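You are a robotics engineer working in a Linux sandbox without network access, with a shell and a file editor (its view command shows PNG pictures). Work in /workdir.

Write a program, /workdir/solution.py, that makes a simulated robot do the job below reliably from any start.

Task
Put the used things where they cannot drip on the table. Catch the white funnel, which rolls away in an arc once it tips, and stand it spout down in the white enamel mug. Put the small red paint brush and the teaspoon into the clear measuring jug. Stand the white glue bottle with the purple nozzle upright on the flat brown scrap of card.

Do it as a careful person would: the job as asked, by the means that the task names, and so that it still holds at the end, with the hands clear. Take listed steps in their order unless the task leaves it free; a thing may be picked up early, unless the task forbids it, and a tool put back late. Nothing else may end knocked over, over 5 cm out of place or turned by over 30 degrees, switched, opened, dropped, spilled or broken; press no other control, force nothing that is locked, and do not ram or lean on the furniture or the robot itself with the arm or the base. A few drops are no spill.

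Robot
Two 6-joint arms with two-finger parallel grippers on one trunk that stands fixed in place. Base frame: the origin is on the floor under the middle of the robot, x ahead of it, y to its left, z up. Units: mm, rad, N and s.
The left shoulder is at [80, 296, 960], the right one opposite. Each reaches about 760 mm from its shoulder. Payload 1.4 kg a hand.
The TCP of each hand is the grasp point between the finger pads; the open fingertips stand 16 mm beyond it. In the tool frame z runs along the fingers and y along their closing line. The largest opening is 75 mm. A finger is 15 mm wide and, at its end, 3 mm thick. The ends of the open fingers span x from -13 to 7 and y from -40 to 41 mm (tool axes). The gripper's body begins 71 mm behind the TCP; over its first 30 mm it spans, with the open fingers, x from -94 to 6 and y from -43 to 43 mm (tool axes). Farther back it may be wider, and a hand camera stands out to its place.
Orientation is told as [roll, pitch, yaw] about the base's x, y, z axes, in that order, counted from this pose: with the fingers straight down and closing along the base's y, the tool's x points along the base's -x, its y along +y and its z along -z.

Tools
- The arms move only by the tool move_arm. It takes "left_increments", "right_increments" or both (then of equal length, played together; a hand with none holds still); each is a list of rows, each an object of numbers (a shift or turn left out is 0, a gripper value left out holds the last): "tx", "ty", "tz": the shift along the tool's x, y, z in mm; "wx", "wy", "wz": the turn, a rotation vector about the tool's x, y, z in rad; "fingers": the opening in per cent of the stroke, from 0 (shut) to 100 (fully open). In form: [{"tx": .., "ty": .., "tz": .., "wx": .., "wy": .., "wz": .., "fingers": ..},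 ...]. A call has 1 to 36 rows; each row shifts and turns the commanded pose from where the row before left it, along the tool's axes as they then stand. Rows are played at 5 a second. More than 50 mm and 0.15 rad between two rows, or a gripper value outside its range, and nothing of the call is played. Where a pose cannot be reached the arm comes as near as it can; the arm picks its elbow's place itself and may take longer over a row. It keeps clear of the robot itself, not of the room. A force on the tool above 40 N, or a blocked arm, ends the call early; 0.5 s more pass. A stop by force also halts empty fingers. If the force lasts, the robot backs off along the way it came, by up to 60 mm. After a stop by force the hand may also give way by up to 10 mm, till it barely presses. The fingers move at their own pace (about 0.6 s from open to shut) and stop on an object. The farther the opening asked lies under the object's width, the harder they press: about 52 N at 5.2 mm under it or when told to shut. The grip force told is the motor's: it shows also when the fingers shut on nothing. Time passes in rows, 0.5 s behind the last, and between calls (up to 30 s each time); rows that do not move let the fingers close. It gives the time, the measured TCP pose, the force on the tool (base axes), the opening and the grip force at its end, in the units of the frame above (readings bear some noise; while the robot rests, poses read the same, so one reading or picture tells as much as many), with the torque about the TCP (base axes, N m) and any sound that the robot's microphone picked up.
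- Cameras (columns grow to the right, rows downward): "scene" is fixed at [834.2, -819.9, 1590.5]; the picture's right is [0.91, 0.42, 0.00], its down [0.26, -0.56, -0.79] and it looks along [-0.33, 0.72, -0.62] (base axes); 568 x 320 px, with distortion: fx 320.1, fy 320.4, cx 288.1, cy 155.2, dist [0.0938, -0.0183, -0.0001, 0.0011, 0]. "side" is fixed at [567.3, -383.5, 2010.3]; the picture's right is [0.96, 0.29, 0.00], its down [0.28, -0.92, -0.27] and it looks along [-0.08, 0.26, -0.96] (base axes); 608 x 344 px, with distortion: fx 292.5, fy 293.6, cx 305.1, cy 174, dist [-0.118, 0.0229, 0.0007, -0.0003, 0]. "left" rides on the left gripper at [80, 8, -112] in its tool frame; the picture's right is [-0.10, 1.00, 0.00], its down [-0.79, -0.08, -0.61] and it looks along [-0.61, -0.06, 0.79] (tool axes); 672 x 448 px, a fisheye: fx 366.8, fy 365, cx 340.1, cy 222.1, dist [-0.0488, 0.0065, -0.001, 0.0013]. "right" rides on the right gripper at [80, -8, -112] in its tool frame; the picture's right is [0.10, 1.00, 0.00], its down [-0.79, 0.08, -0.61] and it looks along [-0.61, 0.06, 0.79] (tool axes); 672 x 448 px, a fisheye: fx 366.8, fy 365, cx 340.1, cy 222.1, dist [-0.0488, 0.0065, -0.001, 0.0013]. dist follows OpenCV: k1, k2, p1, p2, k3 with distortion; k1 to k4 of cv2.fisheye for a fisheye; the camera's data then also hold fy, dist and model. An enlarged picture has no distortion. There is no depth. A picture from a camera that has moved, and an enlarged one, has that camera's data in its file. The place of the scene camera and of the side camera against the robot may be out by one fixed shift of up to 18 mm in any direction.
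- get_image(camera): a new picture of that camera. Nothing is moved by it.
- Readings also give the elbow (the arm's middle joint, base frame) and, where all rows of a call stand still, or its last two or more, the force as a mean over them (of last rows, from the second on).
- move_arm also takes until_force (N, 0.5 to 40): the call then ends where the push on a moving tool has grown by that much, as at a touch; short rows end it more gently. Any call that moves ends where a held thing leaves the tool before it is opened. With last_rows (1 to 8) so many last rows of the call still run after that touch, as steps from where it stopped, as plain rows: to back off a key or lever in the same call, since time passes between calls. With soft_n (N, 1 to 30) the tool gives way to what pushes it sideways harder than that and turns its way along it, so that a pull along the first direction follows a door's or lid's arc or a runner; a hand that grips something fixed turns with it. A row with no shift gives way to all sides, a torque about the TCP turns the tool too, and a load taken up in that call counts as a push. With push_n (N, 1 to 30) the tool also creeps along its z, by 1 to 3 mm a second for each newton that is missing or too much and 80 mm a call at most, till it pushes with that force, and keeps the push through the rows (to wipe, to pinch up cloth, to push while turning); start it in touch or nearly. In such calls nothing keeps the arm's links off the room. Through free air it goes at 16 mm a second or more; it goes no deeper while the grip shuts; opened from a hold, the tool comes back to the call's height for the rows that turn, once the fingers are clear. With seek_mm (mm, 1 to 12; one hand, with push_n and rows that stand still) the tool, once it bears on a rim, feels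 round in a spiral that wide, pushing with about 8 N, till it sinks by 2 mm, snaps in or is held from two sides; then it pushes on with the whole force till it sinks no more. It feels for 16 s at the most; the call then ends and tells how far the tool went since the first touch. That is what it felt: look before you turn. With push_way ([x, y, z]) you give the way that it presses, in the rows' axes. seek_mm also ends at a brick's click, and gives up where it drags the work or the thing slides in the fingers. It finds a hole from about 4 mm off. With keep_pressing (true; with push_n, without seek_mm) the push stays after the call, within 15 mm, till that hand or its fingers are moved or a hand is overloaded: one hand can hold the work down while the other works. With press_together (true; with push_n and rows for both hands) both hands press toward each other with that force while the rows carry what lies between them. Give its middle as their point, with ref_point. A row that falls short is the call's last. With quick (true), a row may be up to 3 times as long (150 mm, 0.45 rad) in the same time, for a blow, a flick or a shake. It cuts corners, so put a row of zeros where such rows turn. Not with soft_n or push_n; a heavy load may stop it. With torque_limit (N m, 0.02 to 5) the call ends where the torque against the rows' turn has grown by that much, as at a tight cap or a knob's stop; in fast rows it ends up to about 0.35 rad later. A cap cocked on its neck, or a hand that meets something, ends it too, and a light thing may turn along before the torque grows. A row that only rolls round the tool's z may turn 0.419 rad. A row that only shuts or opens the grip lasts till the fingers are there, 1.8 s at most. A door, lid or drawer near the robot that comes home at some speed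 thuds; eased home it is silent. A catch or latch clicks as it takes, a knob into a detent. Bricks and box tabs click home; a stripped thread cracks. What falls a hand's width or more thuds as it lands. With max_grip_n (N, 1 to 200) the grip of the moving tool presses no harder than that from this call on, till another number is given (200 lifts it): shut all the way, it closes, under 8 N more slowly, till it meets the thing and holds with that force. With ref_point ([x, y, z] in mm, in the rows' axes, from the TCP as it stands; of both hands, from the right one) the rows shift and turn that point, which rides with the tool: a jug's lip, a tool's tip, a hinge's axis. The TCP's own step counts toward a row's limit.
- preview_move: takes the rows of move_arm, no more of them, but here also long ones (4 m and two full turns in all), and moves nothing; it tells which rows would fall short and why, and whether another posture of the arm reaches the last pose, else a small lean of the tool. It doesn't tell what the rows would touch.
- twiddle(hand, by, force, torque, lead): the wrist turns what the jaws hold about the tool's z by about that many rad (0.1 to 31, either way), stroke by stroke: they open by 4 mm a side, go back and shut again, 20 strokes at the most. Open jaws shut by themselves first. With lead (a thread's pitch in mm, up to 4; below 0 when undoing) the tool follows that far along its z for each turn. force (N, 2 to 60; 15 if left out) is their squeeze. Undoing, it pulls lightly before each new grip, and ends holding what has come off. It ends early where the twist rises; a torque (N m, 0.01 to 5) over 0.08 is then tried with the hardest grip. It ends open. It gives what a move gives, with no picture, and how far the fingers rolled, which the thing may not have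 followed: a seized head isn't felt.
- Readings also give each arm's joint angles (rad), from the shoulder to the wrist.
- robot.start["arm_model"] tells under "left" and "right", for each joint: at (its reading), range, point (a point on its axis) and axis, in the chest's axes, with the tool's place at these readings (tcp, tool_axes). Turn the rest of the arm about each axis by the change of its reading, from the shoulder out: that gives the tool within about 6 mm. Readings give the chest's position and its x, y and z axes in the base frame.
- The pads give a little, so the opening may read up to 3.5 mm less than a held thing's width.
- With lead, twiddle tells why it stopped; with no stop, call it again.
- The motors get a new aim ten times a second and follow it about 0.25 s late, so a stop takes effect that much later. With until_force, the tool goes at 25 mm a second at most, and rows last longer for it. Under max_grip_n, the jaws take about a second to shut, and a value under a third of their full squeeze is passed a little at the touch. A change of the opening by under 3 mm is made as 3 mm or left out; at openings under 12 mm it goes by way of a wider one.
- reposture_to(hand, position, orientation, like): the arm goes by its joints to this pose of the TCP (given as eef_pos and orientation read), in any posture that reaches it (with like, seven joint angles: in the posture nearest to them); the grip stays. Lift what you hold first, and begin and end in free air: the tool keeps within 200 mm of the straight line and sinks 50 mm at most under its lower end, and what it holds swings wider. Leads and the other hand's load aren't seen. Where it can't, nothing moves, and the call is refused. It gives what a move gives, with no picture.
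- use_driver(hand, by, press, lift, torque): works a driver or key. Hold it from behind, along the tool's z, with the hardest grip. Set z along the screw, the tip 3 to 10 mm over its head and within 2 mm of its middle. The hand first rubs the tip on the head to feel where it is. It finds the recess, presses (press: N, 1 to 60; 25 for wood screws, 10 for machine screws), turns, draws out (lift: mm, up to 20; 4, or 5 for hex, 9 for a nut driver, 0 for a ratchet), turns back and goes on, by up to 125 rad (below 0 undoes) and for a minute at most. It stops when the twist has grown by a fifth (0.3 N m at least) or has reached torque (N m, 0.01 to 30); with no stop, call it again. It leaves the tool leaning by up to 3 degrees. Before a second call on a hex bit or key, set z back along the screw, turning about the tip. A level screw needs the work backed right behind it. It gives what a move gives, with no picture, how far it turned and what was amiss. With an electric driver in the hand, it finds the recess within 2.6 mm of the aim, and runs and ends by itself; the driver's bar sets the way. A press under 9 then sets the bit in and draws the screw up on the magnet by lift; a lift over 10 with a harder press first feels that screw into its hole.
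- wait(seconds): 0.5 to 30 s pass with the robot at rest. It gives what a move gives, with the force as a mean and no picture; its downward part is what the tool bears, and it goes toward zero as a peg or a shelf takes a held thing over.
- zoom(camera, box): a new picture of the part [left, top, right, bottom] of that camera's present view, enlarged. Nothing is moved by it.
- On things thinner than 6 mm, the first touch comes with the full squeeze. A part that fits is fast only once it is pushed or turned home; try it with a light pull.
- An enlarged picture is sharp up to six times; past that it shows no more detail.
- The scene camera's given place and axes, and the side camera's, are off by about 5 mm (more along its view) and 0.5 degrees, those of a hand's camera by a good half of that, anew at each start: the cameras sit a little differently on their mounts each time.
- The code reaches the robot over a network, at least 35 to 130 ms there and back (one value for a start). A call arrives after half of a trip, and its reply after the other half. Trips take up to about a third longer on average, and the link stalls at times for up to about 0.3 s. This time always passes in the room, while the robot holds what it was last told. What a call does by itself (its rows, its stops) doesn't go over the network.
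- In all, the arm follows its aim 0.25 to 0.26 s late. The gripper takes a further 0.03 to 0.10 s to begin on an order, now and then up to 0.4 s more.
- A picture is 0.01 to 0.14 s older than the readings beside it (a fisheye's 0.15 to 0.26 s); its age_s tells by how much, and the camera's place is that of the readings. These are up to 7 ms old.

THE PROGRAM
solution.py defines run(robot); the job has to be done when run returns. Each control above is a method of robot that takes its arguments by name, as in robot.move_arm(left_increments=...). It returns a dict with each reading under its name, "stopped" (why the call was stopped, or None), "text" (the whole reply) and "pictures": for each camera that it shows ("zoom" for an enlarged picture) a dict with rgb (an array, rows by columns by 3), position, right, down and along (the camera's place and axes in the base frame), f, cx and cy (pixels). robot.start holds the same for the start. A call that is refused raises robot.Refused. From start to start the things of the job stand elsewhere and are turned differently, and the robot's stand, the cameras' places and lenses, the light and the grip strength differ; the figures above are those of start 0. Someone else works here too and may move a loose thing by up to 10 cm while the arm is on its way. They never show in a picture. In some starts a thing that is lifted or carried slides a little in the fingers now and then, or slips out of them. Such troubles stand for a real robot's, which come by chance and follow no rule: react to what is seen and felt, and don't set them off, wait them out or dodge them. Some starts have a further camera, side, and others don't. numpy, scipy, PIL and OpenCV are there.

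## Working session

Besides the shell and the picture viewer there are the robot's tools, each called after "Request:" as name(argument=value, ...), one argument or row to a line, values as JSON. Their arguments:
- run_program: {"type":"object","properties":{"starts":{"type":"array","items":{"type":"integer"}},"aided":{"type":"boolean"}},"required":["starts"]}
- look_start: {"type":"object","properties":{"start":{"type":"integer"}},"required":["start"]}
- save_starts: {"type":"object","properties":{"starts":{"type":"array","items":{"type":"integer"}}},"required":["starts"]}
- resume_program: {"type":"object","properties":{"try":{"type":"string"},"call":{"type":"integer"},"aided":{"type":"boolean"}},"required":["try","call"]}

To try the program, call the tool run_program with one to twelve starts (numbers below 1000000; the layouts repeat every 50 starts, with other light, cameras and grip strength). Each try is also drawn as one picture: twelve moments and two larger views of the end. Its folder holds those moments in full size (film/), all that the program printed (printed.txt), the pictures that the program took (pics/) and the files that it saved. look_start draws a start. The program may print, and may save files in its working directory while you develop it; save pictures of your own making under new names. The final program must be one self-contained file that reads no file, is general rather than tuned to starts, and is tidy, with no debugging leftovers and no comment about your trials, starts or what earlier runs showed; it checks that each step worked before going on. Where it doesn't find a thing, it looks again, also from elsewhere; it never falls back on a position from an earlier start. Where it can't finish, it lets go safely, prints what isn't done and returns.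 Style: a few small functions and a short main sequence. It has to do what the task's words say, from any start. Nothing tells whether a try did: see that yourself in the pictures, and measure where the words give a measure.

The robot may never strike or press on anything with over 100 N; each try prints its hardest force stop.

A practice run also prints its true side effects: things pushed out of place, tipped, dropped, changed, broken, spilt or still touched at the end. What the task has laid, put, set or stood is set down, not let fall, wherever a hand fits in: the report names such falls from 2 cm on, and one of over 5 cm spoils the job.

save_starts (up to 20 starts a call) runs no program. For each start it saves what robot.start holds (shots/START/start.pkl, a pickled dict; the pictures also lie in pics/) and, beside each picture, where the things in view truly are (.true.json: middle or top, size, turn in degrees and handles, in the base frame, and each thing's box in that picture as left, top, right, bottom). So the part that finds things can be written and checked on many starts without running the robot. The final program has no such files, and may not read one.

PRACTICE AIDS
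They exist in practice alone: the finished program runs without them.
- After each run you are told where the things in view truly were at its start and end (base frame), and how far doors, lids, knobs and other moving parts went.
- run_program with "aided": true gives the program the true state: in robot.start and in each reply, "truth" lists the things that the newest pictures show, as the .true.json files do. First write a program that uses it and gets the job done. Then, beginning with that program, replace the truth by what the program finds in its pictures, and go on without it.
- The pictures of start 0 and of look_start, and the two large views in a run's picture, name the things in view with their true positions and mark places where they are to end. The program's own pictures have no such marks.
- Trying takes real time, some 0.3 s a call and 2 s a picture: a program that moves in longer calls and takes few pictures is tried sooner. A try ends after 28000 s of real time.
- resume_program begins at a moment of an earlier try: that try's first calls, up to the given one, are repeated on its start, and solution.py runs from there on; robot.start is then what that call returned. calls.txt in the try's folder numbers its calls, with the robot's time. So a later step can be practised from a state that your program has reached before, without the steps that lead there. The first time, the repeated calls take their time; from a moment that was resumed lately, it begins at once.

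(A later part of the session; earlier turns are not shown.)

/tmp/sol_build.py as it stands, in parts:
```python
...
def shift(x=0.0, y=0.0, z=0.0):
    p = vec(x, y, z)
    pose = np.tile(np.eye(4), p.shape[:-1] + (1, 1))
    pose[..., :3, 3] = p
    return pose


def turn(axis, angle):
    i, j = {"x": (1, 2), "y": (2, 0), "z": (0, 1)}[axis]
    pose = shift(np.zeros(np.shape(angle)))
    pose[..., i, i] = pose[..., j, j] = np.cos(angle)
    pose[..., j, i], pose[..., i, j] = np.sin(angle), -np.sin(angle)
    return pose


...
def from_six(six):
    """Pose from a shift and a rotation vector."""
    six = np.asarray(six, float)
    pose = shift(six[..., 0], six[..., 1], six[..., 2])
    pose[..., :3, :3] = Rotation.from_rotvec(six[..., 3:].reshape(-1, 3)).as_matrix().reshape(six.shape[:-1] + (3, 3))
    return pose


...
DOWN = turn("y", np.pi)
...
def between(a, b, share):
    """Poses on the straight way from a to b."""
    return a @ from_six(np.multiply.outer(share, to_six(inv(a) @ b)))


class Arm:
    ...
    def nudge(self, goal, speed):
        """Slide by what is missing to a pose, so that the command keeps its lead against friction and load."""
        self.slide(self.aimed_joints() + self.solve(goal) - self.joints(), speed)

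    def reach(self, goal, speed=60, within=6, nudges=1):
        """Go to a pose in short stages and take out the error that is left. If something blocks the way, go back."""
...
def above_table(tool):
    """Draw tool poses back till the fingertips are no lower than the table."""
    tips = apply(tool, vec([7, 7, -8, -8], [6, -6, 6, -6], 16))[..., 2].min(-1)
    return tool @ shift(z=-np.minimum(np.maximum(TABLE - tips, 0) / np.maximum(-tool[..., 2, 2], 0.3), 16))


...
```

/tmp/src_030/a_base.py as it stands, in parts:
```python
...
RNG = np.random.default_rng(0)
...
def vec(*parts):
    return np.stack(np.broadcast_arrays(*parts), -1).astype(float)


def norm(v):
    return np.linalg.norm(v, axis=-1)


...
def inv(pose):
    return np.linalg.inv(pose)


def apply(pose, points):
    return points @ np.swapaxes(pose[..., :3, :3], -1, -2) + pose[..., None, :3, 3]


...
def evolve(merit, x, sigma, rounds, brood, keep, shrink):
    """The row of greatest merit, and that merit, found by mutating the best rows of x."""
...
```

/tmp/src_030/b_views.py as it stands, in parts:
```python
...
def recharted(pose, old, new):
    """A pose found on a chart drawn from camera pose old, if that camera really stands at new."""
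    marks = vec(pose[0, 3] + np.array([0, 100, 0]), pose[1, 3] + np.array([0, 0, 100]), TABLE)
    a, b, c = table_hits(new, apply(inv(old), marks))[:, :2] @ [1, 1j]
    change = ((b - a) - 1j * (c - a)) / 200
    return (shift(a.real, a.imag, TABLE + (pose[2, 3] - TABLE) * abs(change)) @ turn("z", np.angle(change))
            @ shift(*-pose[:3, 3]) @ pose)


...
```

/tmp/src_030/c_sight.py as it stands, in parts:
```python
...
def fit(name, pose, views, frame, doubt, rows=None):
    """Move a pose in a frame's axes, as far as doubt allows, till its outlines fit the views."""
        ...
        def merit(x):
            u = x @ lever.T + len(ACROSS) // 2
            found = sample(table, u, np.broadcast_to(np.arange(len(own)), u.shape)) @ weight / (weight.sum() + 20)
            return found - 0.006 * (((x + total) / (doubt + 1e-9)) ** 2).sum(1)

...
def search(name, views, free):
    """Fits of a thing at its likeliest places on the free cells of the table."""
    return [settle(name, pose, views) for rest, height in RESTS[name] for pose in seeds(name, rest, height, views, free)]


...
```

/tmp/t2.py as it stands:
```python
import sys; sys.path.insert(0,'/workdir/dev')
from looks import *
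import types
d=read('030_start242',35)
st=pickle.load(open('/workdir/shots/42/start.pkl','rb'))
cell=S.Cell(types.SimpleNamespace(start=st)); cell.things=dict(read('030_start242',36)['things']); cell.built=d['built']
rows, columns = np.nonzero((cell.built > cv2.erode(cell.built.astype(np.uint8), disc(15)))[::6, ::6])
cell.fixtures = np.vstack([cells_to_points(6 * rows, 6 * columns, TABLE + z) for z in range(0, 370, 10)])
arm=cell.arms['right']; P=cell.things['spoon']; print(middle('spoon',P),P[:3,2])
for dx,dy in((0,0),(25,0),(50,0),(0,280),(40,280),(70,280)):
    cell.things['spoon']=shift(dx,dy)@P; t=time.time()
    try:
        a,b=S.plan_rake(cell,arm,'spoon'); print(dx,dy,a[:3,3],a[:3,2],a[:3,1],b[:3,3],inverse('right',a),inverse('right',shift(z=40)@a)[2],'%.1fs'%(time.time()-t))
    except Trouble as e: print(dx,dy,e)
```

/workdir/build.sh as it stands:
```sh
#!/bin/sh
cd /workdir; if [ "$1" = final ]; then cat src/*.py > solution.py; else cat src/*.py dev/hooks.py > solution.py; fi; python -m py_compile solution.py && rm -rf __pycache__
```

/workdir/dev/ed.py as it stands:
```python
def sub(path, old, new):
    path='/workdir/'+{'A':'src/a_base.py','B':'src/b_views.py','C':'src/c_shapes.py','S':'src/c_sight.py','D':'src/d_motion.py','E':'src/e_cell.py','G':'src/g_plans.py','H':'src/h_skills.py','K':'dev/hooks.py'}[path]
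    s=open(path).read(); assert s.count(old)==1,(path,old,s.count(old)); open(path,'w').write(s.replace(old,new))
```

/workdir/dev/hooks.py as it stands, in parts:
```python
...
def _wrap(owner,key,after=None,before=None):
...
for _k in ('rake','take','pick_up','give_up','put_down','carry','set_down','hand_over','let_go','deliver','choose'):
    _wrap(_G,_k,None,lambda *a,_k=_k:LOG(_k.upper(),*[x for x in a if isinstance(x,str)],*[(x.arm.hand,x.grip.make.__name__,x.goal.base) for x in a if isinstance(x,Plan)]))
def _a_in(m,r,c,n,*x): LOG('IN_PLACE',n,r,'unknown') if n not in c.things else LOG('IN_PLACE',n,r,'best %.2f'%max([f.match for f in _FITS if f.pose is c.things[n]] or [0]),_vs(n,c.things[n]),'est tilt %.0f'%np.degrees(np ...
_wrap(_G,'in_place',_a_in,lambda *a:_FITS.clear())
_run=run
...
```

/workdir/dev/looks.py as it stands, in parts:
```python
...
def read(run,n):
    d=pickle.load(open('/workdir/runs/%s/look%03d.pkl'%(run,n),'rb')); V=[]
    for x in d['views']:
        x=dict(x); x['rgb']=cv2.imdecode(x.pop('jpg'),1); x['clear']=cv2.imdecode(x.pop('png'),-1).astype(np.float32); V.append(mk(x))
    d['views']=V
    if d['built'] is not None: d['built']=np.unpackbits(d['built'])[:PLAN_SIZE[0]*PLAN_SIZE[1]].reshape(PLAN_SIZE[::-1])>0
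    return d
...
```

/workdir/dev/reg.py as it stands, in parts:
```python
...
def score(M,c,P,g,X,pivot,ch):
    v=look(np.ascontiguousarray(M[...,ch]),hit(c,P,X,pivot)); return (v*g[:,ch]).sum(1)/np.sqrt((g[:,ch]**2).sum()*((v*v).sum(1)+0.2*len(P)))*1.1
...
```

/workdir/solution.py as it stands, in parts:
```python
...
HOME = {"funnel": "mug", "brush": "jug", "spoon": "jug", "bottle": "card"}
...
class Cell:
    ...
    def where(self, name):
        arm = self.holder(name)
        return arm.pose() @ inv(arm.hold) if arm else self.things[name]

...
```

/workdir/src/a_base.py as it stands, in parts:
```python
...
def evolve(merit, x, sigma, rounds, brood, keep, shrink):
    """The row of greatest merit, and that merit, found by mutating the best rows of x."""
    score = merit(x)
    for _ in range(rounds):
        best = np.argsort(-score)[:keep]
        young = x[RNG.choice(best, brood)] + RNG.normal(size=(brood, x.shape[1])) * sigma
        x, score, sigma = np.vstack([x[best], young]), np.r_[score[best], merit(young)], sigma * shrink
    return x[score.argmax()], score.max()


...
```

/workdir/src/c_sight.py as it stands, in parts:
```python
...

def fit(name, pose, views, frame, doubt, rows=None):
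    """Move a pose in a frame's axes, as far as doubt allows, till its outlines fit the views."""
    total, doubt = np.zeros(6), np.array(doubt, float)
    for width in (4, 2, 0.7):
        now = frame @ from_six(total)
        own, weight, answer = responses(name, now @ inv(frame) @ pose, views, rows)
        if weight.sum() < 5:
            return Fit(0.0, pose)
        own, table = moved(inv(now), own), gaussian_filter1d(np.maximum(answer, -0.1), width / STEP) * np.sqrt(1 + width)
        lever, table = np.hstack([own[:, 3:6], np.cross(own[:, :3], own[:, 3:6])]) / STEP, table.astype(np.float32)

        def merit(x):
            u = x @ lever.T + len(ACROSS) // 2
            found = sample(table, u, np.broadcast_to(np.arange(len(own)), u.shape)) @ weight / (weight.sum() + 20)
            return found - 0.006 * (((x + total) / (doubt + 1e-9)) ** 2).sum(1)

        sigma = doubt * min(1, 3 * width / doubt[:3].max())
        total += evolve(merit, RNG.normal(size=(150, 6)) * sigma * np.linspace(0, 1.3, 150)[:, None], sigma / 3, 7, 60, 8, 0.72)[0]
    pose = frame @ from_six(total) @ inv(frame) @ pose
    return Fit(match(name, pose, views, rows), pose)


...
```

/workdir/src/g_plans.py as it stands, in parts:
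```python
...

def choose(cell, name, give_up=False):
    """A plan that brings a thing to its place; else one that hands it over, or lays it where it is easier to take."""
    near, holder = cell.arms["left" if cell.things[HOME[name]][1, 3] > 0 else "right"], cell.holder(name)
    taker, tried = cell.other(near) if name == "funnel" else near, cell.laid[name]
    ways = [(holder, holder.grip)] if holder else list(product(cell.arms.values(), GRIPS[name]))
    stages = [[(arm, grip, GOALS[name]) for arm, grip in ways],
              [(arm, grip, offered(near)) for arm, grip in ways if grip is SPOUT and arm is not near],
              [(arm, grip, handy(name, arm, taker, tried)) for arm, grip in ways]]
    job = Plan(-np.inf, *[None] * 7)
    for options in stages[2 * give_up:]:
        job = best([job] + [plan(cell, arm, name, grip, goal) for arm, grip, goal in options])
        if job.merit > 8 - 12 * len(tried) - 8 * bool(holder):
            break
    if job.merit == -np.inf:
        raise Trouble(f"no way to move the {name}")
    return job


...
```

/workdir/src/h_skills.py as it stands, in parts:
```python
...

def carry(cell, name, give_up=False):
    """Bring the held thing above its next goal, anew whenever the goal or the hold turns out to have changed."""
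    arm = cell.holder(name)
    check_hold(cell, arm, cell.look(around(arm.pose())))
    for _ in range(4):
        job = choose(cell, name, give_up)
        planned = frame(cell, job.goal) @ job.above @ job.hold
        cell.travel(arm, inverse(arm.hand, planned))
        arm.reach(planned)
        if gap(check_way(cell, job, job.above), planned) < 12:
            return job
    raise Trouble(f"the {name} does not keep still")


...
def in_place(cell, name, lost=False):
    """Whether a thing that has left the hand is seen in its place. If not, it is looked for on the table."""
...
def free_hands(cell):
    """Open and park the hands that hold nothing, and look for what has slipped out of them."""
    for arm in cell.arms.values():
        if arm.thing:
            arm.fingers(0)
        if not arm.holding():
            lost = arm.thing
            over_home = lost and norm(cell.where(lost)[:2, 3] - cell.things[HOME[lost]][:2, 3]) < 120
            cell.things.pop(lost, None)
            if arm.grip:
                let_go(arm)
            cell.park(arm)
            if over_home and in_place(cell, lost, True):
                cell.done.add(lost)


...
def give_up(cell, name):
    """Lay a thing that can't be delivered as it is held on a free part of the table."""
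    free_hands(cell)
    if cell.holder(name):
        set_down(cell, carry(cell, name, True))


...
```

View /workdir/runs/031_start242/film.png

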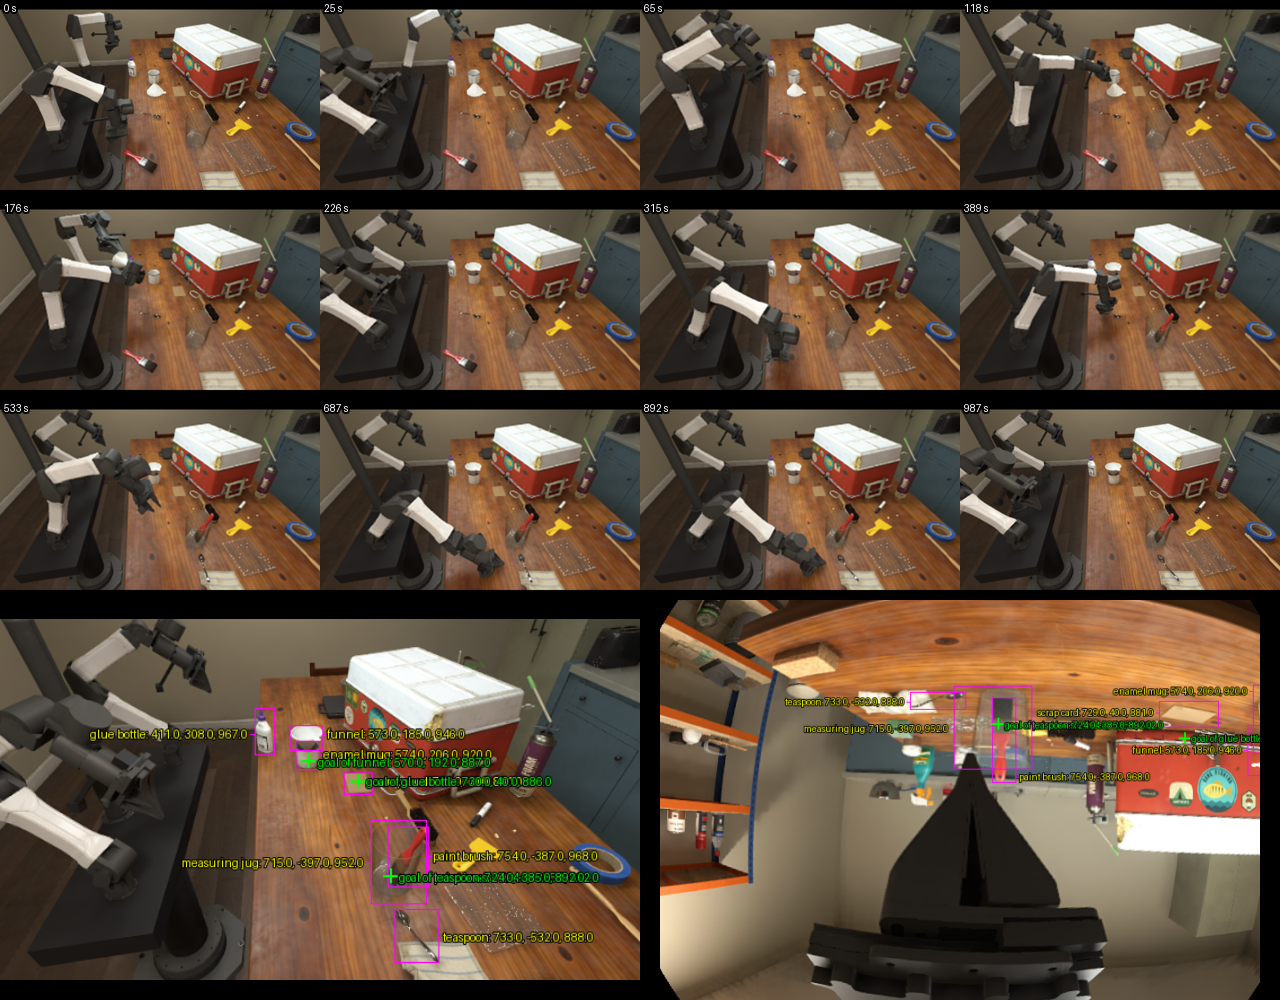

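```bash
cd /workdir/dev; python - <<'E'
from ed import sub
sub('G',"""tool = above_table(spot @ shift(12) @ turn("y", -tilt) @ DOWN @ turn("z", roll) @ shift(z=-16))""","""tool = spot @ shift(20, 0, 2) @ turn("y", -tilt) @ DOWN @ turn("z", roll) @ shift(z=-16)""")
sub('H',"""    arm.reach(tool, 40)
    arm.nudge(end, 40)
""","""    arm.reach(tool, 40)
    for pose in between(tool, end, np.array([0.3, 0.6, 1])):
        arm.nudge(pose, 40)
""")
E
export OMP_NUM_THREADS=1; python /tmp/t2.py; cd ..; ./build.sh
```

```text
[ 728.92 -514.53  886.82] [-0.04 -1.    0.07]
0 0 [ 733.88 -532.25  890.03] [ 0.8  -0.32 -0.5 ] [0.58 0.23 0.78] [ 640.82 -495.65  890.03] [-0.39  1.18  0.77  0.15  0.01  1.12] 0.6559999481516988 0.4s
25 0 the spoon lies out of reach
50 0 the spoon lies out of reach
0 280 [ 736.22 -249.17  892.69] [ 0.74  0.06 -0.67] [-0.67  0.02 -0.74] [ 636.52 -256.96  892.69] [ 0.15  1.08  0.85  0.38 -0.06 -1.45] 0.7175961499201212 0.7s
40 280 [ 774.15 -249.21  889.81] [ 0.87  0.09 -0.49] [-0.48  0.41 -0.78] [ 674.7  -259.69  889.81] [ 0.13  1.19  0.75  0.14 -0.02 -1.09] 0.6283847145032586 0.6s
70 280 [ 804.42 -239.66  889.5 ] [ 0.87 -0.16 -0.47] [ 0.47 -0.06  0.88] [ 705.99 -222.    889.5 ] [ 0.07  1.34  0.53  0.2  -0.22  1.67] 0.3119003993860734 0.3s
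```

Request:
resume_program(
  try="030_start242",
  call=431,
  aided=true,
)

```text
start 242: the program ran to its end; ended at 797 s after 266 calls; force stops 0; side effects: none; picture: runs/032_start242/film.png
truly, at the start (base frame, mm): funnel middle [574.0, 51.0, 942.0], turned -12.0 degrees; enamel mug middle [574.0, 206.0, 920.0], turned 74.0 degrees; paint brush middle [440.0, -459.0, 887.0], turned -38.0 degrees; measuring jug middle [715.0, -397.0, 952.0], turned -127.0 degrees; teaspoon middle [511.0, -176.0, 887.0], turned -30.0 degrees; glue bottle middle [411.0, 308.0, 967.0], turned 136.0 degrees; scrap card middle [729.0, 40.0, 881.0], turned -90.0 degrees; sanding block middle [480.0, -700.0, 895.0], turned -90.0 degrees
truly, at the end (base frame, mm): funnel middle [573.0, 185.0, 946.0], turned -61.0 degrees; enamel mug middle [574.0, 206.0, 920.0], turned 74.0 degrees; paint brush middle [754.0, -388.0, 968.0], turned 177.0 degrees; measuring jug middle [715.0, -397.0, 952.0], turned -128.0 degrees; teaspoon middle [695.0, -380.0, 950.0], turned 6.0 degrees; glue bottle middle [411.0, 308.0, 967.0], turned 136.0 degrees; scrap card middle [729.0, 40.0, 881.0], turned -90.0 degrees
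truly, parts that move: cooler latch turns from 0 (shut) to 90 (open) degrees: -0 at the start, -0 to -0 on the way, -0 at the end; tool case clasp turns from 0 (shut) to 75 (open) degrees: 0 at the start, 0 to 0 on the way, 0 at the end; tool case lid turns from 0 (shut) to 105 (open) degrees: -0 at the start, -0 to -0 on the way, -0 at the end; plain end carrying handle turns from 0 (shut) to 168 (open) degrees: -0 at the start, -0 to -0 on the way, -0 at the end; dial turns from 0 (shut) to 355 (open) degrees: 0 at the start, 0 to 0 on the way, 0 at the end
g spoon - no way to move the spoon
g spoon - no way to move the spoon
```

```bash
cd /workdir; grep -E "RAKE|locate spoon|TAKE|IN_PLACE|SOUND" runs/032_start242/log.txt | cut -c1-150 | head -30; grep -A8 RAKE runs/032_start242/log.txt | grep reach | cut -c1-150
```

```text
 556   77    locate spoon 0.57 first 0.48 false 0.31 [728 -514 887] err [9.4 3.8 0.4] true tilt 176 yaw 85.0 low -3
 556   78 RAKE spoon
 593   96    locate spoon 0.61  moved 1.9 err [9.3 5.7 0.4] true tilt 176 yaw 85.0 low -3
 612  123    locate spoon 0.66 first 0.28 false 0.39 moved 101.9 err [8.0 -0.8 0.4] true tilt 176 yaw 67.0 low -3
 612  124 RAKE spoon
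 631  135    locate spoon 0.65  moved 0.5 err [8.3 -0.4 0.4] true tilt 176 yaw 67.0 low -3
 652  160    locate spoon 0.64 first 0.22 false 0.44 moved 27.3 err [10.3 2.5 0.4] true tilt 176 yaw -9.0 low -3
 652  165 TAKE ('right', 'by_handle', None)
 672  175    locate spoon 0.67  moved 1.2 err [9.1 2.6 0.4] true tilt 176 yaw -9.0 low -3
 677  179    locate spoon 0.69  moved 0.0 err [9.1 2.6 0.4] true tilt 176 yaw -9.0 low -3
 721  218    locate spoon 0.56  moved 1.2 err [7.9 -1.7 1.1] true tilt 176 yaw 73.0 low -3
 721  221 TAKE ('right', 'by_handle', 'jug')
 734  235    locate spoon 0.49 first 0.49 false 0.34 moved 2.1 err [7.2 -3.6 1.1] true tilt 176 yaw 73.0 low -3
 746  242    locate spoon 0.51  moved 0.3 err [7.7 -4.0 1.1] true tilt 176 yaw 73.0 low -3
 795  285 IN_PLACE spoon True best 0.33 err [38.0 -15.7 3.7] true tilt 73 yaw 6.0 low 0 est tilt 5
 596   98     reach r [1.9 0.3 -1.1] gap 2.2 bias [-0.3 2.5 -5.3 1.4 -0.2 0.4]
 634  136     reach r [0.8 0.9 -1.8] gap 2.2 bias [-0.2 2.4 -4.8 1.9 -0.1 0.1]
```

```bash
cd /workdir; python - <<'E'
import sys; sys.path.insert(0,'dev')
import os; os.chdir('dev')
from ed import sub
sub('K',"""len(rows)>8 and 'carry' in [f.name for f in _tb.extract_stack()]:""","""len(rows)>8 and 'carry' in [f.name for f in _tb.extract_stack()] and (len(d)<4 or _ENDX(a,rows)>d[3]):""")
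sub('K',"""def _drop_send(""","""def _ENDX(a,rows):
    p=a.command
    for r in rows: p=p@from_six([r.get(k,0) for k in ('tx','ty','tz','wx','wy','wz')])
    return p[0,3]
def _drop_send(""")
E
echo '{"250":{"drop":["brush","by_handle",0.7,640]},"251":{"drop":["spoon","by_handle",0.7,640]},"252":{"drop":["brush","by_handle",0.8,600]},"255":{"drop":["spoon","by_handle",0.6,600]},"256":{"drop":["brush","by_handle",0.6,600]},"257":{"drop":["funnel","by_rim",0.5,450]}}' > dev/test.json; ./build.sh
```

```text
(no output)
```

Request:
run_program(
  starts=[250,251,252,255,256,257],
  aided=true,
)

```text
start 250: the program ran to its end; ended at 486 s after 415 calls; force stops 0; side effects: none; picture: runs/033_start250/film.png
truly, at the start (base frame, mm): funnel middle [595.0, -95.0, 942.0], turned -54.0 degrees; enamel mug middle [624.0, 219.0, 920.0], turned 32.0 degrees; paint brush middle [488.0, -423.0, 887.0], turned 99.0 degrees; measuring jug middle [689.0, -387.0, 952.0], turned -26.0 degrees; teaspoon middle [414.0, -131.0, 887.0], turned 118.0 degrees; glue bottle middle [436.0, 322.0, 967.0], turned -177.0 degrees; scrap card middle [729.0, 40.0, 881.0], turned -90.0 degrees; sanding block middle [480.0, -700.0, 895.0], turned -90.0 degrees
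truly, at the end (base frame, mm): funnel middle [622.0, 222.0, 946.0], turned 39.0 degrees; enamel mug middle [624.0, 219.0, 920.0], turned 32.0 degrees; paint brush middle [681.0, -394.0, 963.0], turned 113.0 degrees; measuring jug middle [688.0, -387.0, 952.0], turned -26.0 degrees; teaspoon middle [718.0, -386.0, 953.0], turned 146.0 degrees; glue bottle middle [729.0, 41.0, 970.0], turned 161.0 degrees; scrap card middle [729.0, 40.0, 881.0], turned -90.0 degrees
truly, parts that move: cooler latch turns from 0 (shut) to 90 (open) degrees: -0 at the start, -0 to -0 on the way, -0 at the end; tool case clasp turns from 0 (shut) to 75 (open) degrees: 0 at the start, 0 to 0 on the way, 0 at the end; plain end carrying handle turns from 0 (shut) to 168 (open) degrees: -0 at the start, -0 to -0 on the way, -0 at the end; tool case lid turns from 0 (shut) to 105 (open) degrees: -0 at the start, -0 to -0 on the way, -0 at the end; cooler lid turns from 0 (shut) to 100 (open) degrees: -0 at the start, -0 to -0 on the way, -0 at the end; drain end carrying handle turns from 0 (shut) to 168 (open) degrees: -0 at the start, -0 to -0 on the way, -0 at the end
g brush - forced drop

start 251: the program ran to its end; ended at 1030 s after 800 calls; force stops 0; side effects: none; picture: runs/033_start251/film.png
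truly, at the start (base frame, mm): funnel middle [592.0, -31.0, 942.0], turned -2.0 degrees; enamel mug middle [538.0, 203.0, 920.0], turned -17.0 degrees; paint brush middle [426.0, -382.0, 887.0], turned -75.0 degrees; measuring jug middle [647.0, -275.0, 952.0], turned -158.0 degrees; teaspoon middle [481.0, 38.0, 887.0], turned 85.0 degrees; glue bottle middle [494.0, 313.0, 967.0], turned -120.0 degrees; scrap card middle [729.0, 140.0, 881.0], turned -90.0 degrees; sanding block middle [480.0, -600.0, 895.0], turned -90.0 degrees
truly, at the end (base frame, mm): funnel middle [528.0, 200.0, 946.0], turned -59.0 degrees; enamel mug middle [538.0, 203.0, 920.0], turned -17.0 degrees; paint brush middle [699.0, -270.0, 970.0], turned 180.0 degrees; measuring jug middle [647.0, -275.0, 952.0], turned -158.0 degrees; teaspoon middle [678.0, -290.0, 948.0], turned 165.0 degrees; glue bottle middle [730.0, 142.0, 970.0], turned -71.0 degrees; scrap card middle [729.0, 140.0, 881.0], turned -90.0 degrees; sanding block middle [480.0, -600.0, 895.0], turned -90.0 degrees
truly, parts that move: cooler latch turns from 0 (shut) to 90 (open) degrees: -0 at the start, -0 to -0 on the way, -0 at the end; tool case clasp turns from 0 (shut) to 75 (open) degrees: 0 at the start, 0 to 0 on the way, 0 at the end; plain end carrying handle turns from 0 (shut) to 168 (open) degrees: -0 at the start, -0 to -0 on the way, -0 at the end; cooler lid turns from 0 (shut) to 100 (open) degrees: -0 at the start, -0 to -0 on the way, -0 at the end; drain end carrying handle turns from 0 (shut) to 168 (open) degrees: -0 at the start, -0 to -0 on the way, -0 at the end
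g spoon - the spoon has moved
g spoon - the right arm stopped: stopped in row 7 (right hand): the held thing left the tool; the commanded pose is now the measured one
g spoon - the right arm stopped: stopped in row 10 (right hand): the held thing left the tool; the commanded pose is now the measured one
g spoon - the left arm stopped: stopped in row 3 (left hand): the held thing left the tool; the commanded pose is now the measured one
g spoon - forced drop

start 252: the program ran to its end; ended at 682 s after 624 calls; force stops 0; side effects: none; picture: runs/033_start252/film.png
truly, at the start (base frame, mm): funnel middle [576.0, 155.0, 942.0], turned 42.0 degrees; enamel mug middle [620.0, 360.0, 920.0], turned -123.0 degrees; paint brush middle [454.0, -297.0, 887.0], turned 56.0 degrees; measuring jug middle [712.0, -221.0, 952.0], turned 140.0 degrees; teaspoon middle [580.0, -37.0, 887.0], turned 21.0 degrees; glue bottle middle [491.0, 332.0, 967.0], turned -26.0 degrees; scrap card middle [729.0, 140.0, 881.0], turned -90.0 degrees; sanding block middle [480.0, -600.0, 895.0], turned -90.0 degrees
truly, at the end (base frame, mm): funnel middle [622.0, 362.0, 946.0], turned -125.0 degrees; enamel mug middle [620.0, 360.0, 920.0], turned -123.0 degrees; paint brush middle [756.0, -228.0, 969.0], turned -179.0 degrees; measuring jug middle [712.0, -221.0, 952.0], turned 140.0 degrees; teaspoon middle [737.0, -233.0, 950.0], turned -169.0 degrees; glue bottle middle [729.0, 139.0, 970.0], turned -19.0 degrees; scrap card middle [729.0, 140.0, 881.0], turned -90.0 degrees; sanding block middle [480.0, -600.0, 895.0], turned -90.0 degrees
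truly, parts that move: cooler latch turns from 0 (shut) to 90 (open) degrees: -0 at the start, -0 to -0 on the way, -0 at the end; tool case clasp turns from 0 (shut) to 75 (open) degrees: 0 at the start, 0 to 0 on the way, 0 at the end; plain end carrying handle turns from 0 (shut) to 168 (open) degrees: -0 at the start, -0 to -0 on the way, -0 at the end; cooler lid turns from 0 (shut) to 100 (open) degrees: -0 at the start, -0 to -0 on the way, -0 at the end; drain end carrying handle turns from 0 (shut) to 168 (open) degrees: -0 at the start, -0 to -0 on the way, -0 at the end
g brush - forced drop

start 255: the program ran to its end; ended at 454 s after 387 calls; force stops 0; side effects: none; picture: runs/033_start255/film.png
truly, at the start (base frame, mm): funnel middle [561.0, -112.0, 942.0], turned -82.0 degrees; enamel mug middle [402.0, 225.0, 920.0], turned 180.0 degrees; paint brush middle [418.0, -468.0, 887.0], turned -97.0 degrees; measuring jug middle [590.0, -413.0, 952.0], turned -16.0 degrees; teaspoon middle [403.0, -59.0, 887.0], turned -47.0 degrees; glue bottle middle [500.0, 336.0, 967.0], turned 69.0 degrees; scrap card middle [679.0, 90.0, 881.0], turned -90.0 degrees; sanding block middle [430.0, -650.0, 895.0], turned -90.0 degrees
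truly, at the end (base frame, mm): funnel middle [427.0, 225.0, 946.0], turned -6.0 degrees; enamel mug middle [402.0, 225.0, 920.0], turned 180.0 degrees; paint brush middle [615.0, -405.0, 971.0], turned -180.0 degrees; measuring jug middle [590.0, -413.0, 952.0], turned -16.0 degrees; teaspoon middle [591.0, -408.0, 950.0], turned 172.0 degrees; glue bottle middle [680.0, 88.0, 970.0], turned 39.0 degrees; scrap card middle [679.0, 90.0, 881.0], turned -90.0 degrees; sanding block middle [430.0, -650.0, 895.0], turned -90.0 degrees
truly, parts that move: cooler latch turns from 0 (shut) to 90 (open) degrees: -0 at the start, -0 to -0 on the way, -0 at the end; tool case clasp turns from 0 (shut) to 75 (open) degrees: 0 at the start, 0 to 0 on the way, 0 at the end; tool case lid turns from 0 (shut) to 105 (open) degrees: -0 at the start, -0 to -0 on the way, -0 at the end; plain end carrying handle turns from 0 (shut) to 168 (open) degrees: -0 at the start, -0 to -0 on the way, -0 at the end; cooler lid turns from 0 (shut) to 100 (open) degrees: -0 at the start, -0 to -0 on the way, -0 at the end; drain end carrying handle turns from 0 (shut) to 168 (open) degrees: -0 at the start, -0 to -0 on the way, -0 at the end

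start 256: the program ran to its end; ended at 680 s after 597 calls; force stops 0; side effects: none; picture: runs/033_start256/film.png
truly, at the start (base frame, mm): funnel middle [569.0, 92.0, 942.0], turned 43.0 degrees; enamel mug middle [553.0, 288.0, 920.0], turned -96.0 degrees; paint brush middle [470.0, -371.0, 887.0], turned -74.0 degrees; measuring jug middle [617.0, -338.0, 952.0], turned 80.0 degrees; teaspoon middle [557.0, -121.0, 887.0], turned -59.0 degrees; glue bottle middle [436.0, 263.0, 967.0], turned -29.0 degrees; scrap card middle [729.0, 140.0, 881.0], turned -90.0 degrees; sanding block middle [480.0, -600.0, 895.0], turned -90.0 degrees
truly, at the end (base frame, mm): funnel middle [546.0, 294.0, 946.0], turned -119.0 degrees; enamel mug middle [553.0, 288.0, 920.0], turned -96.0 degrees; paint brush middle [651.0, -351.0, 970.0], turned -179.0 degrees; measuring jug middle [617.0, -338.0, 952.0], turned 80.0 degrees; teaspoon middle [622.0, -356.0, 947.0], turned -177.0 degrees; glue bottle middle [733.0, 146.0, 970.0], turned -15.0 degrees; scrap card middle [729.0, 140.0, 881.0], turned -90.0 degrees; sanding block middle [480.0, -600.0, 895.0], turned -90.0 degrees
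truly, parts that move: cooler latch turns from 0 (shut) to 90 (open) degrees: -0 at the start, -0 to -0 on the way, -0 at the end; tool case clasp turns from 0 (shut) to 75 (open) degrees: 0 at the start, 0 to 0 on the way, 0 at the end; plain end carrying handle turns from 0 (shut) to 168 (open) degrees: -0 at the start, -0 to -0 on the way, -0 at the end; cooler lid turns from 0 (shut) to 100 (open) degrees: -0 at the start, -0 to -0 on the way, -0 at the end; drain end carrying handle turns from 0 (shut) to 168 (open) degrees: -0 at the start, -0 to -0 on the way, -0 at the end
g brush - forced drop
g brush - no way to move the brush

start 257: the program ran to its end; ended at 1651 s after 1184 calls; force stops 0; side effects: funnel on the floor; picture: runs/033_start257/film.png
truly, at the start (base frame, mm): funnel middle [601.0, -27.0, 942.0], turned 3.0 degrees; enamel mug middle [597.0, 279.0, 920.0], turned 155.0 degrees; paint brush middle [475.0, -468.0, 887.0], turned -9.0 degrees; measuring jug middle [589.0, -234.0, 952.0], turned 160.0 degrees; teaspoon middle [422.0, -29.0, 887.0], turned -99.0 degrees; glue bottle middle [425.0, 316.0, 967.0], turned -31.0 degrees; scrap card middle [729.0, 90.0, 881.0], turned -90.0 degrees; sanding block middle [480.0, -650.0, 895.0], turned -90.0 degrees
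truly, at the end (base frame, mm): funnel middle [438.0, 25.0, 62.0], turned 5.0 degrees; enamel mug middle [597.0, 279.0, 920.0], turned 155.0 degrees; paint brush middle [642.0, -242.0, 970.0], turned -175.0 degrees; measuring jug middle [589.0, -234.0, 952.0], turned 160.0 degrees; teaspoon middle [621.0, -221.0, 948.0], turned -161.0 degrees; glue bottle middle [727.0, 90.0, 970.0], turned -22.0 degrees; scrap card middle [729.0, 90.0, 881.0], turned -90.0 degrees
truly, parts that move: cooler latch turns from 0 (shut) to 90 (open) degrees: -0 at the start, -0 to -0 on the way, -0 at the end; plain end carrying handle turns from 0 (shut) to 168 (open) degrees: -0 at the start, -0 to -0 on the way, -0 at the end; tool case lid turns from 0 (shut) to 105 (open) degrees: -0 at the start, -0 to -0 on the way, -0 at the end; tool case clasp turns from 0 (shut) to 75 (open) degrees: 0 at the start, 0 to 0 on the way, 0 at the end; cooler lid turns from 0 (shut) to 100 (open) degrees: -0 at the start, -0 to -0 on the way, -0 at the end; drain end carrying handle turns from 0 (shut) to 168 (open) degrees: -0 at the start, -0 to -0 on the way, -0 at the end
g funnel - forced drop
g funnel - the funnel or the mug is not to be seen
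g funnel - the funnel or the mug is not to be seen
g funnel - the funnel or the mug is not to be seen
g funnel - the funnel or the mug is not to be seen
g funnel - the funnel or the mug is not to be seen
g funnel - the funnel or the mug is not to be seen
g funnel - the funnel or the mug is not to be seen
g funnel - the funnel or the mug is not to be seen
g funnel - the funnel or the mug is not to be seen
g funnel - the funnel or the mug is not to be seen
g funnel - the funnel or the mug is not to be seen
g funnel - the funnel or the mug is not to be seen
g brush - the brush has moved
g spoon - the fingers missed the spoon
g spoon - the fingers missed the spoon
Not done: the funnel is not in its place.
```

```bash
cd /workdir; echo '{}' > dev/test.json; grep -E "FORCED|RAKE|locate brush|IN_PLACE brush" runs/033_start256/log.txt | cut -c1-150 | tail -12; echo; grep -E "FORCED|IN_PLACE" runs/033_start250/log.txt runs/033_start251/log.txt runs/033_start257/log.txt | cut -c1-170; echo; grep -B7 "missed" runs/033_start257/log.txt | grep -E "locate|reach|fingers" | cut -c1-150; echo; echo funnel slips:; grep -l "DELIVER funnel" runs/0[23]*/log.txt | wc -l; for f in runs/019*/log.txt runs/0[23]*/log.txt; do awk -v f=$f '/DELIVER/{n=$4} /left the tool|no longer held/{if(n=="funnel") print f}' $f; done
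```

```text
 229  369    locate brush 0.71  moved 0.3 err [4.9 8.0 -0.5] true tilt 0 yaw -74.0 low 0
 245  382    locate brush 0.72  moved 0.4 err [5.2 7.7 -0.5] true tilt 0 yaw -74.0 low 0
 251  386    locate brush 0.71  moved 0.7 err [4.8 7.0 -0.5] true tilt 0 yaw -74.0 low 0
 272  403 FORCED DROP at [570 -334 1178]
 351  466 IN_PLACE brush False best 0.68 err [6.1 9.1 -0.5] true tilt 0 yaw -126.0 low 0 est tilt 90
 362  478    locate brush 0.70  moved 0.1 err [6.1 9.0 -0.5] true tilt 0 yaw -126.0 low 0
 362  479 RAKE brush
 375  487    locate brush 0.67  moved 0.7 err [5.6 8.5 -0.5] true tilt 0 yaw -126.0 low 0
 400  513    locate brush 0.71 first 0.11 false 0.38 moved 91.1 err [5.5 8.2 -0.5] true tilt 0 yaw -125.0 low 0
 418  526    locate brush 0.71  moved 0.2 err [5.5 8.1 -0.5] true tilt 0 yaw -125.0 low 0
 423  531    locate brush 0.71  moved 0.2 err [5.5 7.8 -0.5] true tilt 0 yaw -125.0 low 0
 466  563 IN_PLACE brush True best 0.55 err [6.2 7.6 5.3] true tilt 77 yaw -179.0 low 3 est tilt 13

runs/033_start250/log.txt: 209  318 IN_PLACE funnel True best 0.55 err [1.4 -8.8 1.5] true tilt 176 yaw 39.0 low -2 est tilt 5
runs/033_start250/log.txt: 251  358 FORCED DROP at [677 -408 1258]
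runs/033_start250/log.txt: 330  404 IN_PLACE brush True best 0.55 err [-4.2 -3.9 1.8] true tilt 62 yaw 114.0 low 2 est tilt 27
runs/033_start250/log.txt: 409  483 IN_PLACE spoon True best 0.34 err [-56.4 -10.7 -16.5] true tilt 86 yaw 146.0 low 3 est tilt 31
runs/033_start250/log.txt: 486  544 IN_PLACE bottle True best 0.61 err [1.2 -8.9 -2.5] true tilt 0 yaw 161.0 low 3 est tilt 0
runs/033_start251/log.txt: 216  339 IN_PLACE funnel True best 0.49 err [13.2 1.1 1.2] true tilt 180 yaw -59.0 low 4 est tilt 1
runs/033_start251/log.txt: 293  406 IN_PLACE brush True best 0.56 err [15.3 1.2 1.8] true tilt 76 yaw 180.0 low 3 est tilt 15
runs/033_start251/log.txt: 864  888 FORCED DROP at [656 -224 1178]
runs/033_start251/log.txt: 943  937 IN_PLACE spoon True best 0.35 err [20.5 10.8 2.3] true tilt 72 yaw 165.0 low -2 est tilt 27
runs/033_start251/log.txt:1030 1015 IN_PLACE bottle True best 0.50 err [14.1 1.2 -2.5] true tilt 0 yaw -71.0 low 3 est tilt 0
runs/033_start257/log.txt: 190  309 FORCED DROP at [472 176 1105]
runs/033_start257/log.txt:1316 1336 IN_PLACE brush True best 0.56 err [4.3 11.8 -1.1] true tilt 76 yaw -175.0 low 3 est tilt 16
runs/033_start257/log.txt:1571 1656 IN_PLACE spoon True best 0.38 err [8.9 -2.7 1.3] true tilt 70 yaw -161.0 low -1 est tilt 24
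runs/033_start257/log.txt:1651 1738 IN_PLACE bottle True best 0.56 err [-1.9 13.6 -2.5] true tilt 0 yaw -22.0 low 3 est tilt 0

1348 1378     reach r [-0.7 -0.9 -3.1] gap 3.3 bias [-0.6 2.1 -1.1 0.2 0.3 -1.4]
1350 1382    locate spoon 0.53  moved 1.2 err [-0.5 12.1 -0.6] true tilt 0 yaw -99.0 low 0
1352 1383     reach r [-0.1 -0.3 -0.4] gap 0.5 bias [-0.5 2.3 -1.4 0.5 0.1 -1.3]
1354 1385     reach r [0.1 0.2 -5.7] gap 5.7 bias [-0.4 3.0 0.0 -1.2 -0.4 -0.7]
1355 1385     fingers r 0 0.00
1355 1385 !! TROUBLE in take : the fingers missed the spoon
1400 1448     reach l [-0.8 1.1 -0.9] gap 1.7 bias [0.3 0.6 1.6 -0.9 0.1 0.6]
1402 1453    locate spoon 0.60  moved 0.2 err [-1.2 7.3 -0.6] true tilt 13 yaw -45.0 low -3
1405 1454     reach l [-0.3 0.5 0.2] gap 0.6 bias [0.3 0.5 1.6 -2.0 0.3 0.4]
1407 1456     reach l [0.3 -0.1 -6.0] gap 6.0 bias [0.4 1.7 2.8 -4.2 0.0 0.4]
1408 1457     fingers l 0 0.00
1408 1457 !! TROUBLE in take : the fingers missed the spoon

funnel slips:
60
```

View /workdir/runs/033_start256/film.png

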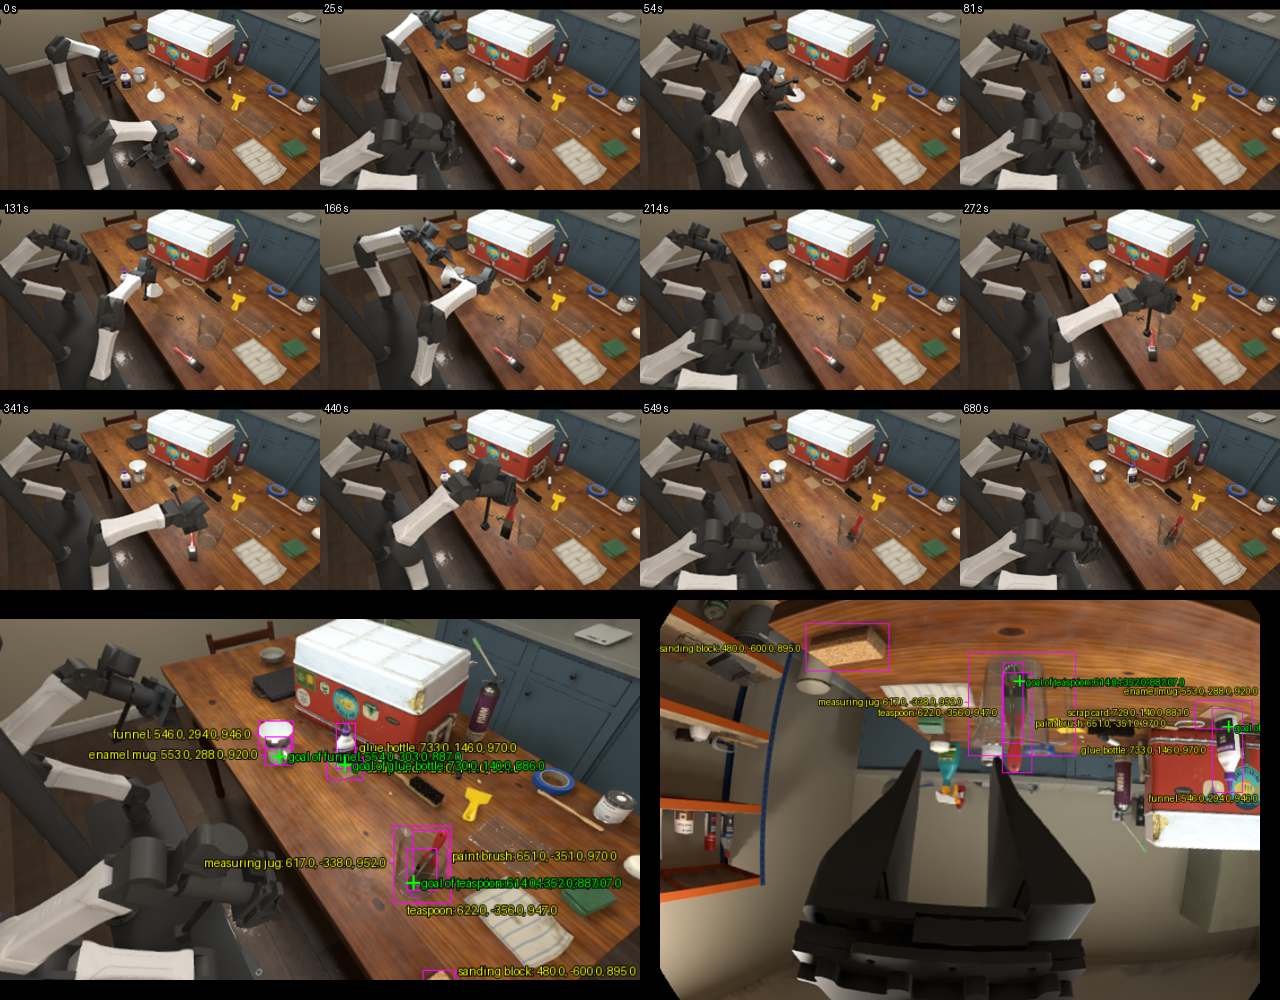

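```bash
cd /workdir; ./build.sh final; cp -r src /tmp/src_033; wc -l solution.py; python - <<'E'
import ast,re,collections
src=open('/workdir/solution.py').read(); t=ast.parse(src)
loads=collections.Counter(n.id for n in ast.walk(t) if isinstance(n,ast.Name) and isinstance(n.ctx,ast.Load))
attrs=collections.Counter(n.attr for n in ast.walk(t) if isinstance(n,ast.Attribute) and isinstance(n.ctx,ast.Load))
tops=[]
for n in t.body:
    if isinstance(n,(ast.FunctionDef,ast.ClassDef)): tops.append(n.name)
    if isinstance(n,ast.Assign): tops+=[x.id for tg in n.targets for x in ast.walk(tg) if isinstance(x,ast.Name)]
    if isinstance(n,(ast.Import,ast.ImportFrom)): tops+=[a.asname or a.name for a in n.names]
print('unused top',[x for x in tops if not loads[x]])
print('dupes',[k for k,v in collections.Counter(tops).items() if v>1])
for c in t.body:
    if isinstance(c,ast.ClassDef): print(c.name,'unused methods',[m.name for m in c.body if isinstance(m,ast.FunctionDef) and not attrs[m.name] and not m.name.startswith('__')])
for f in ast.walk(t):
    if isinstance(f,ast.FunctionDef):
        L={n.id for n in ast.walk(f) if isinstance(n,ast.Name) and isinstance(n.ctx,ast.Load)}
        S={n.id for n in ast.walk(f) if isinstance(n,ast.Name) and isinstance(n.ctx,ast.Store)}|{a.arg for a in f.args.args}
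        if S-L-{'_','self'}: print('unused local',f.name,S-L-{'_','self'})
        sh=({a.arg for a in f.args.args}|{n.id for n in ast.walk(f) if isinstance(n,ast.Name) and isinstance(n.ctx,ast.Store)})&set(tops)
        if sh: print('shadows',f.name,sh)
        if f.end_lineno-f.lineno>26: print('long',f.name,f.end_lineno-f.lineno)
print('wide',[(i+1,len(l)) for i,l in enumerate(src.split('\n')) if len(l)>125])
print('blank runs',[src[:m.start()].count('\n') for m in re.finditer(r'\n{4,}',src)], [src[:m.start()].count('\n') for m in re.finditer(r'[^\n]\n\n# ---',src)])
print(re.findall(r'.*(?:truth|open\(|pickle|debug|trial|TODO).*',src))
E
```

```text
1493 solution.py
unused top []
dupes []
Trouble unused methods []
View unused methods []
Arm unused methods []
Space unused methods []
Cell unused methods []
Family unused methods []
shadows evolve {'best'}
long register 36
shadows recharted {'marks'}
shadows lathe {'run'}
shadows strap {'run'}
shadows fit {'frame'}
shadows choose {'give_up'}
shadows carry {'give_up'}
wide [(543, 131)]
blank runs [376] []
[]
```

```bash
cd /workdir; python - <<'E'
import re,glob,os
def edit(path,pairs):
    s=open(path).read()
    for a,b in pairs:
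        assert a in s,(path,a); s=s.replace(a,b)
    open(path,'w').write(s)
def within(path,func,old,new):
    s=open(path).read(); i=s.index('def %s('%func); m=re.search(r'\n\n\n',s[i:]); j=i+m.start() if m else len(s)
    open(path,'w').write(s[:i]+re.sub(r'(?<![\w.])%s\b(?! (?:that|of|on|from|in))'%old,new,s[i:j])+s[j:])
edit('src/a_base.py',[("""        best = np.argsort(-score)[:keep]
        young = x[RNG.choice(best, brood)]""","""        kept = np.argsort(-score)[:keep]
        young = x[RNG.choice(kept, brood)]"""),("np.vstack([x[best], young]), np.r_[score[best], merit(young)]","np.vstack([x[kept], young]), np.r_[score[kept], merit(young)]")])
edit('src/b_views.py',[("    marks = vec(pose[0, 3]","    spots = vec(pose[0, 3]"),("apply(inv(old), marks)","apply(inv(old), spots)")])
within('src/c_shapes.py','lathe','run','lengths'); within('src/c_shapes.py','strap','run','lengths')
edit('src/c_sight.py',[("def fit(name, pose, views, frame, doubt, rows=None):\n    \"\"\"Move a pose in a frame's axes,","def fit(name, pose, views, axes, doubt, rows=None):\n    \"\"\"Move a pose along and about given axes,"),
 ("now = frame @ from_six(total)","now = axes @ from_six(total)"),("now @ inv(frame) @ pose","now @ inv(axes) @ pose"),("pose = frame @ from_six(total) @ inv(frame) @ pose","pose = axes @ from_six(total) @ inv(axes) @ pose"),
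 ("        total += evolve(merit, RNG.normal(size=(150, 6)) * sigma * np.linspace(0, 1.3, 150)[:, None], sigma / 3, 7, 60, 8, 0.72)[0]",
  "        starts = RNG.normal(size=(150, 6)) * sigma * np.linspace(0, 1.3, 150)[:, None]\n        total += evolve(merit, starts, sigma / 3, 7, 60, 8, 0.72)[0]")])
edit('src/g_plans.py',[("def choose(cell, name, give_up=False):","def choose(cell, name, to_table=False):"),("stages[2 * give_up:]","stages[2 * to_table:]")])
edit('src/h_skills.py',[("def carry(cell, name, give_up=False):","def carry(cell, name, to_table=False):"),("choose(cell, name, give_up)","choose(cell, name, to_table)"),("carry(cell, name, True)","carry(cell, name, to_table=True)"),("in_place(cell, lost, True)","in_place(cell, lost, lost=True)")])
edit('src/h_skills.py',[("""            lost = arm.thing
            over_home = lost and norm(cell.where(lost)[:2, 3] - cell.things[HOME[lost]][:2, 3]) < 120
            cell.things.pop(lost, None)""","""            name = arm.thing
            over_home = name and norm(cell.where(name)[:2, 3] - cell.things[HOME[name]][:2, 3]) < 120
            cell.things.pop(name, None)"""),("""in_place(cell, lost, lost=True):
                cell.done.add(lost)""","""in_place(cell, name, lost=True):
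                cell.done.add(name)""")])
edit('dev/hooks.py',[("def _a_in(m,r,c,n,*x):","def _a_in(m,r,c,n,*x,**k):"),("_wrap(_G,'in_place',_a_in,lambda *a:","_wrap(_G,'in_place',_a_in,lambda *a,**k:"),("None,lambda *a,_k=_k:","None,lambda *a,_k=_k,**k:")])
for k,f in enumerate(sorted(glob.glob('src/*.py'))):
    s=open(f).read().strip('\n')+'\n'; open(f,'w').write(('\n\n' if k else '')+s)
E
./build.sh final; diff <(cat /tmp/src_033/*.py) solution.py | grep '^>' | cut -c1-140; awk 'length>125' solution.py
```

```text
>         kept = np.argsort(-score)[:keep]
>         young = x[RNG.choice(kept, brood)] + RNG.normal(size=(brood, x.shape[1])) * sigma
>         x, score, sigma = np.vstack([x[kept], young]), np.r_[score[kept], merit(young)], sigma * shrink
>     spots = vec(pose[0, 3] + np.array([0, 100, 0]), pose[1, 3] + np.array([0, 0, 100]), TABLE)
>     a, b, c = table_hits(new, apply(inv(old), spots))[:, :2] @ [1, 1j]
>     lengths = np.r_[0, np.cumsum(norm(np.diff(rows[:, :3], axis=0)))]
>     fine = np.array([np.interp(np.arange(0, lengths[-1], 0.1), lengths, column) for column in rows.T]).T
>     lengths = np.r_[0, np.cumsum(norm(np.diff(corners, axis=0)))]
>     x, z = (np.interp(np.arange(0, lengths[-1], 5), lengths, column) for column in np.transpose(corners))
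> def fit(name, pose, views, axes, doubt, rows=None):
>     """Move a pose along and about given axes, as far as doubt allows, till its outlines fit the views."""
>         now = axes @ from_six(total)
>         own, weight, answer = responses(name, now @ inv(axes) @ pose, views, rows)
>         starts = RNG.normal(size=(150, 6)) * sigma * np.linspace(0, 1.3, 150)[:, None]
>         total += evolve(merit, starts, sigma / 3, 7, 60, 8, 0.72)[0]
>     pose = axes @ from_six(total) @ inv(axes) @ pose
> def choose(cell, name, to_table=False):
>     for options in stages[2 * to_table:]:
> def carry(cell, name, to_table=False):
>         job = choose(cell, name, to_table)
>             name = arm.thing
>             over_home = name and norm(cell.where(name)[:2, 3] - cell.things[HOME[name]][:2, 3]) < 120
>             cell.things.pop(name, None)
>             if over_home and in_place(cell, name, lost=True):
>                 cell.done.add(name)
>         set_down(cell, carry(cell, name, to_table=True))
```

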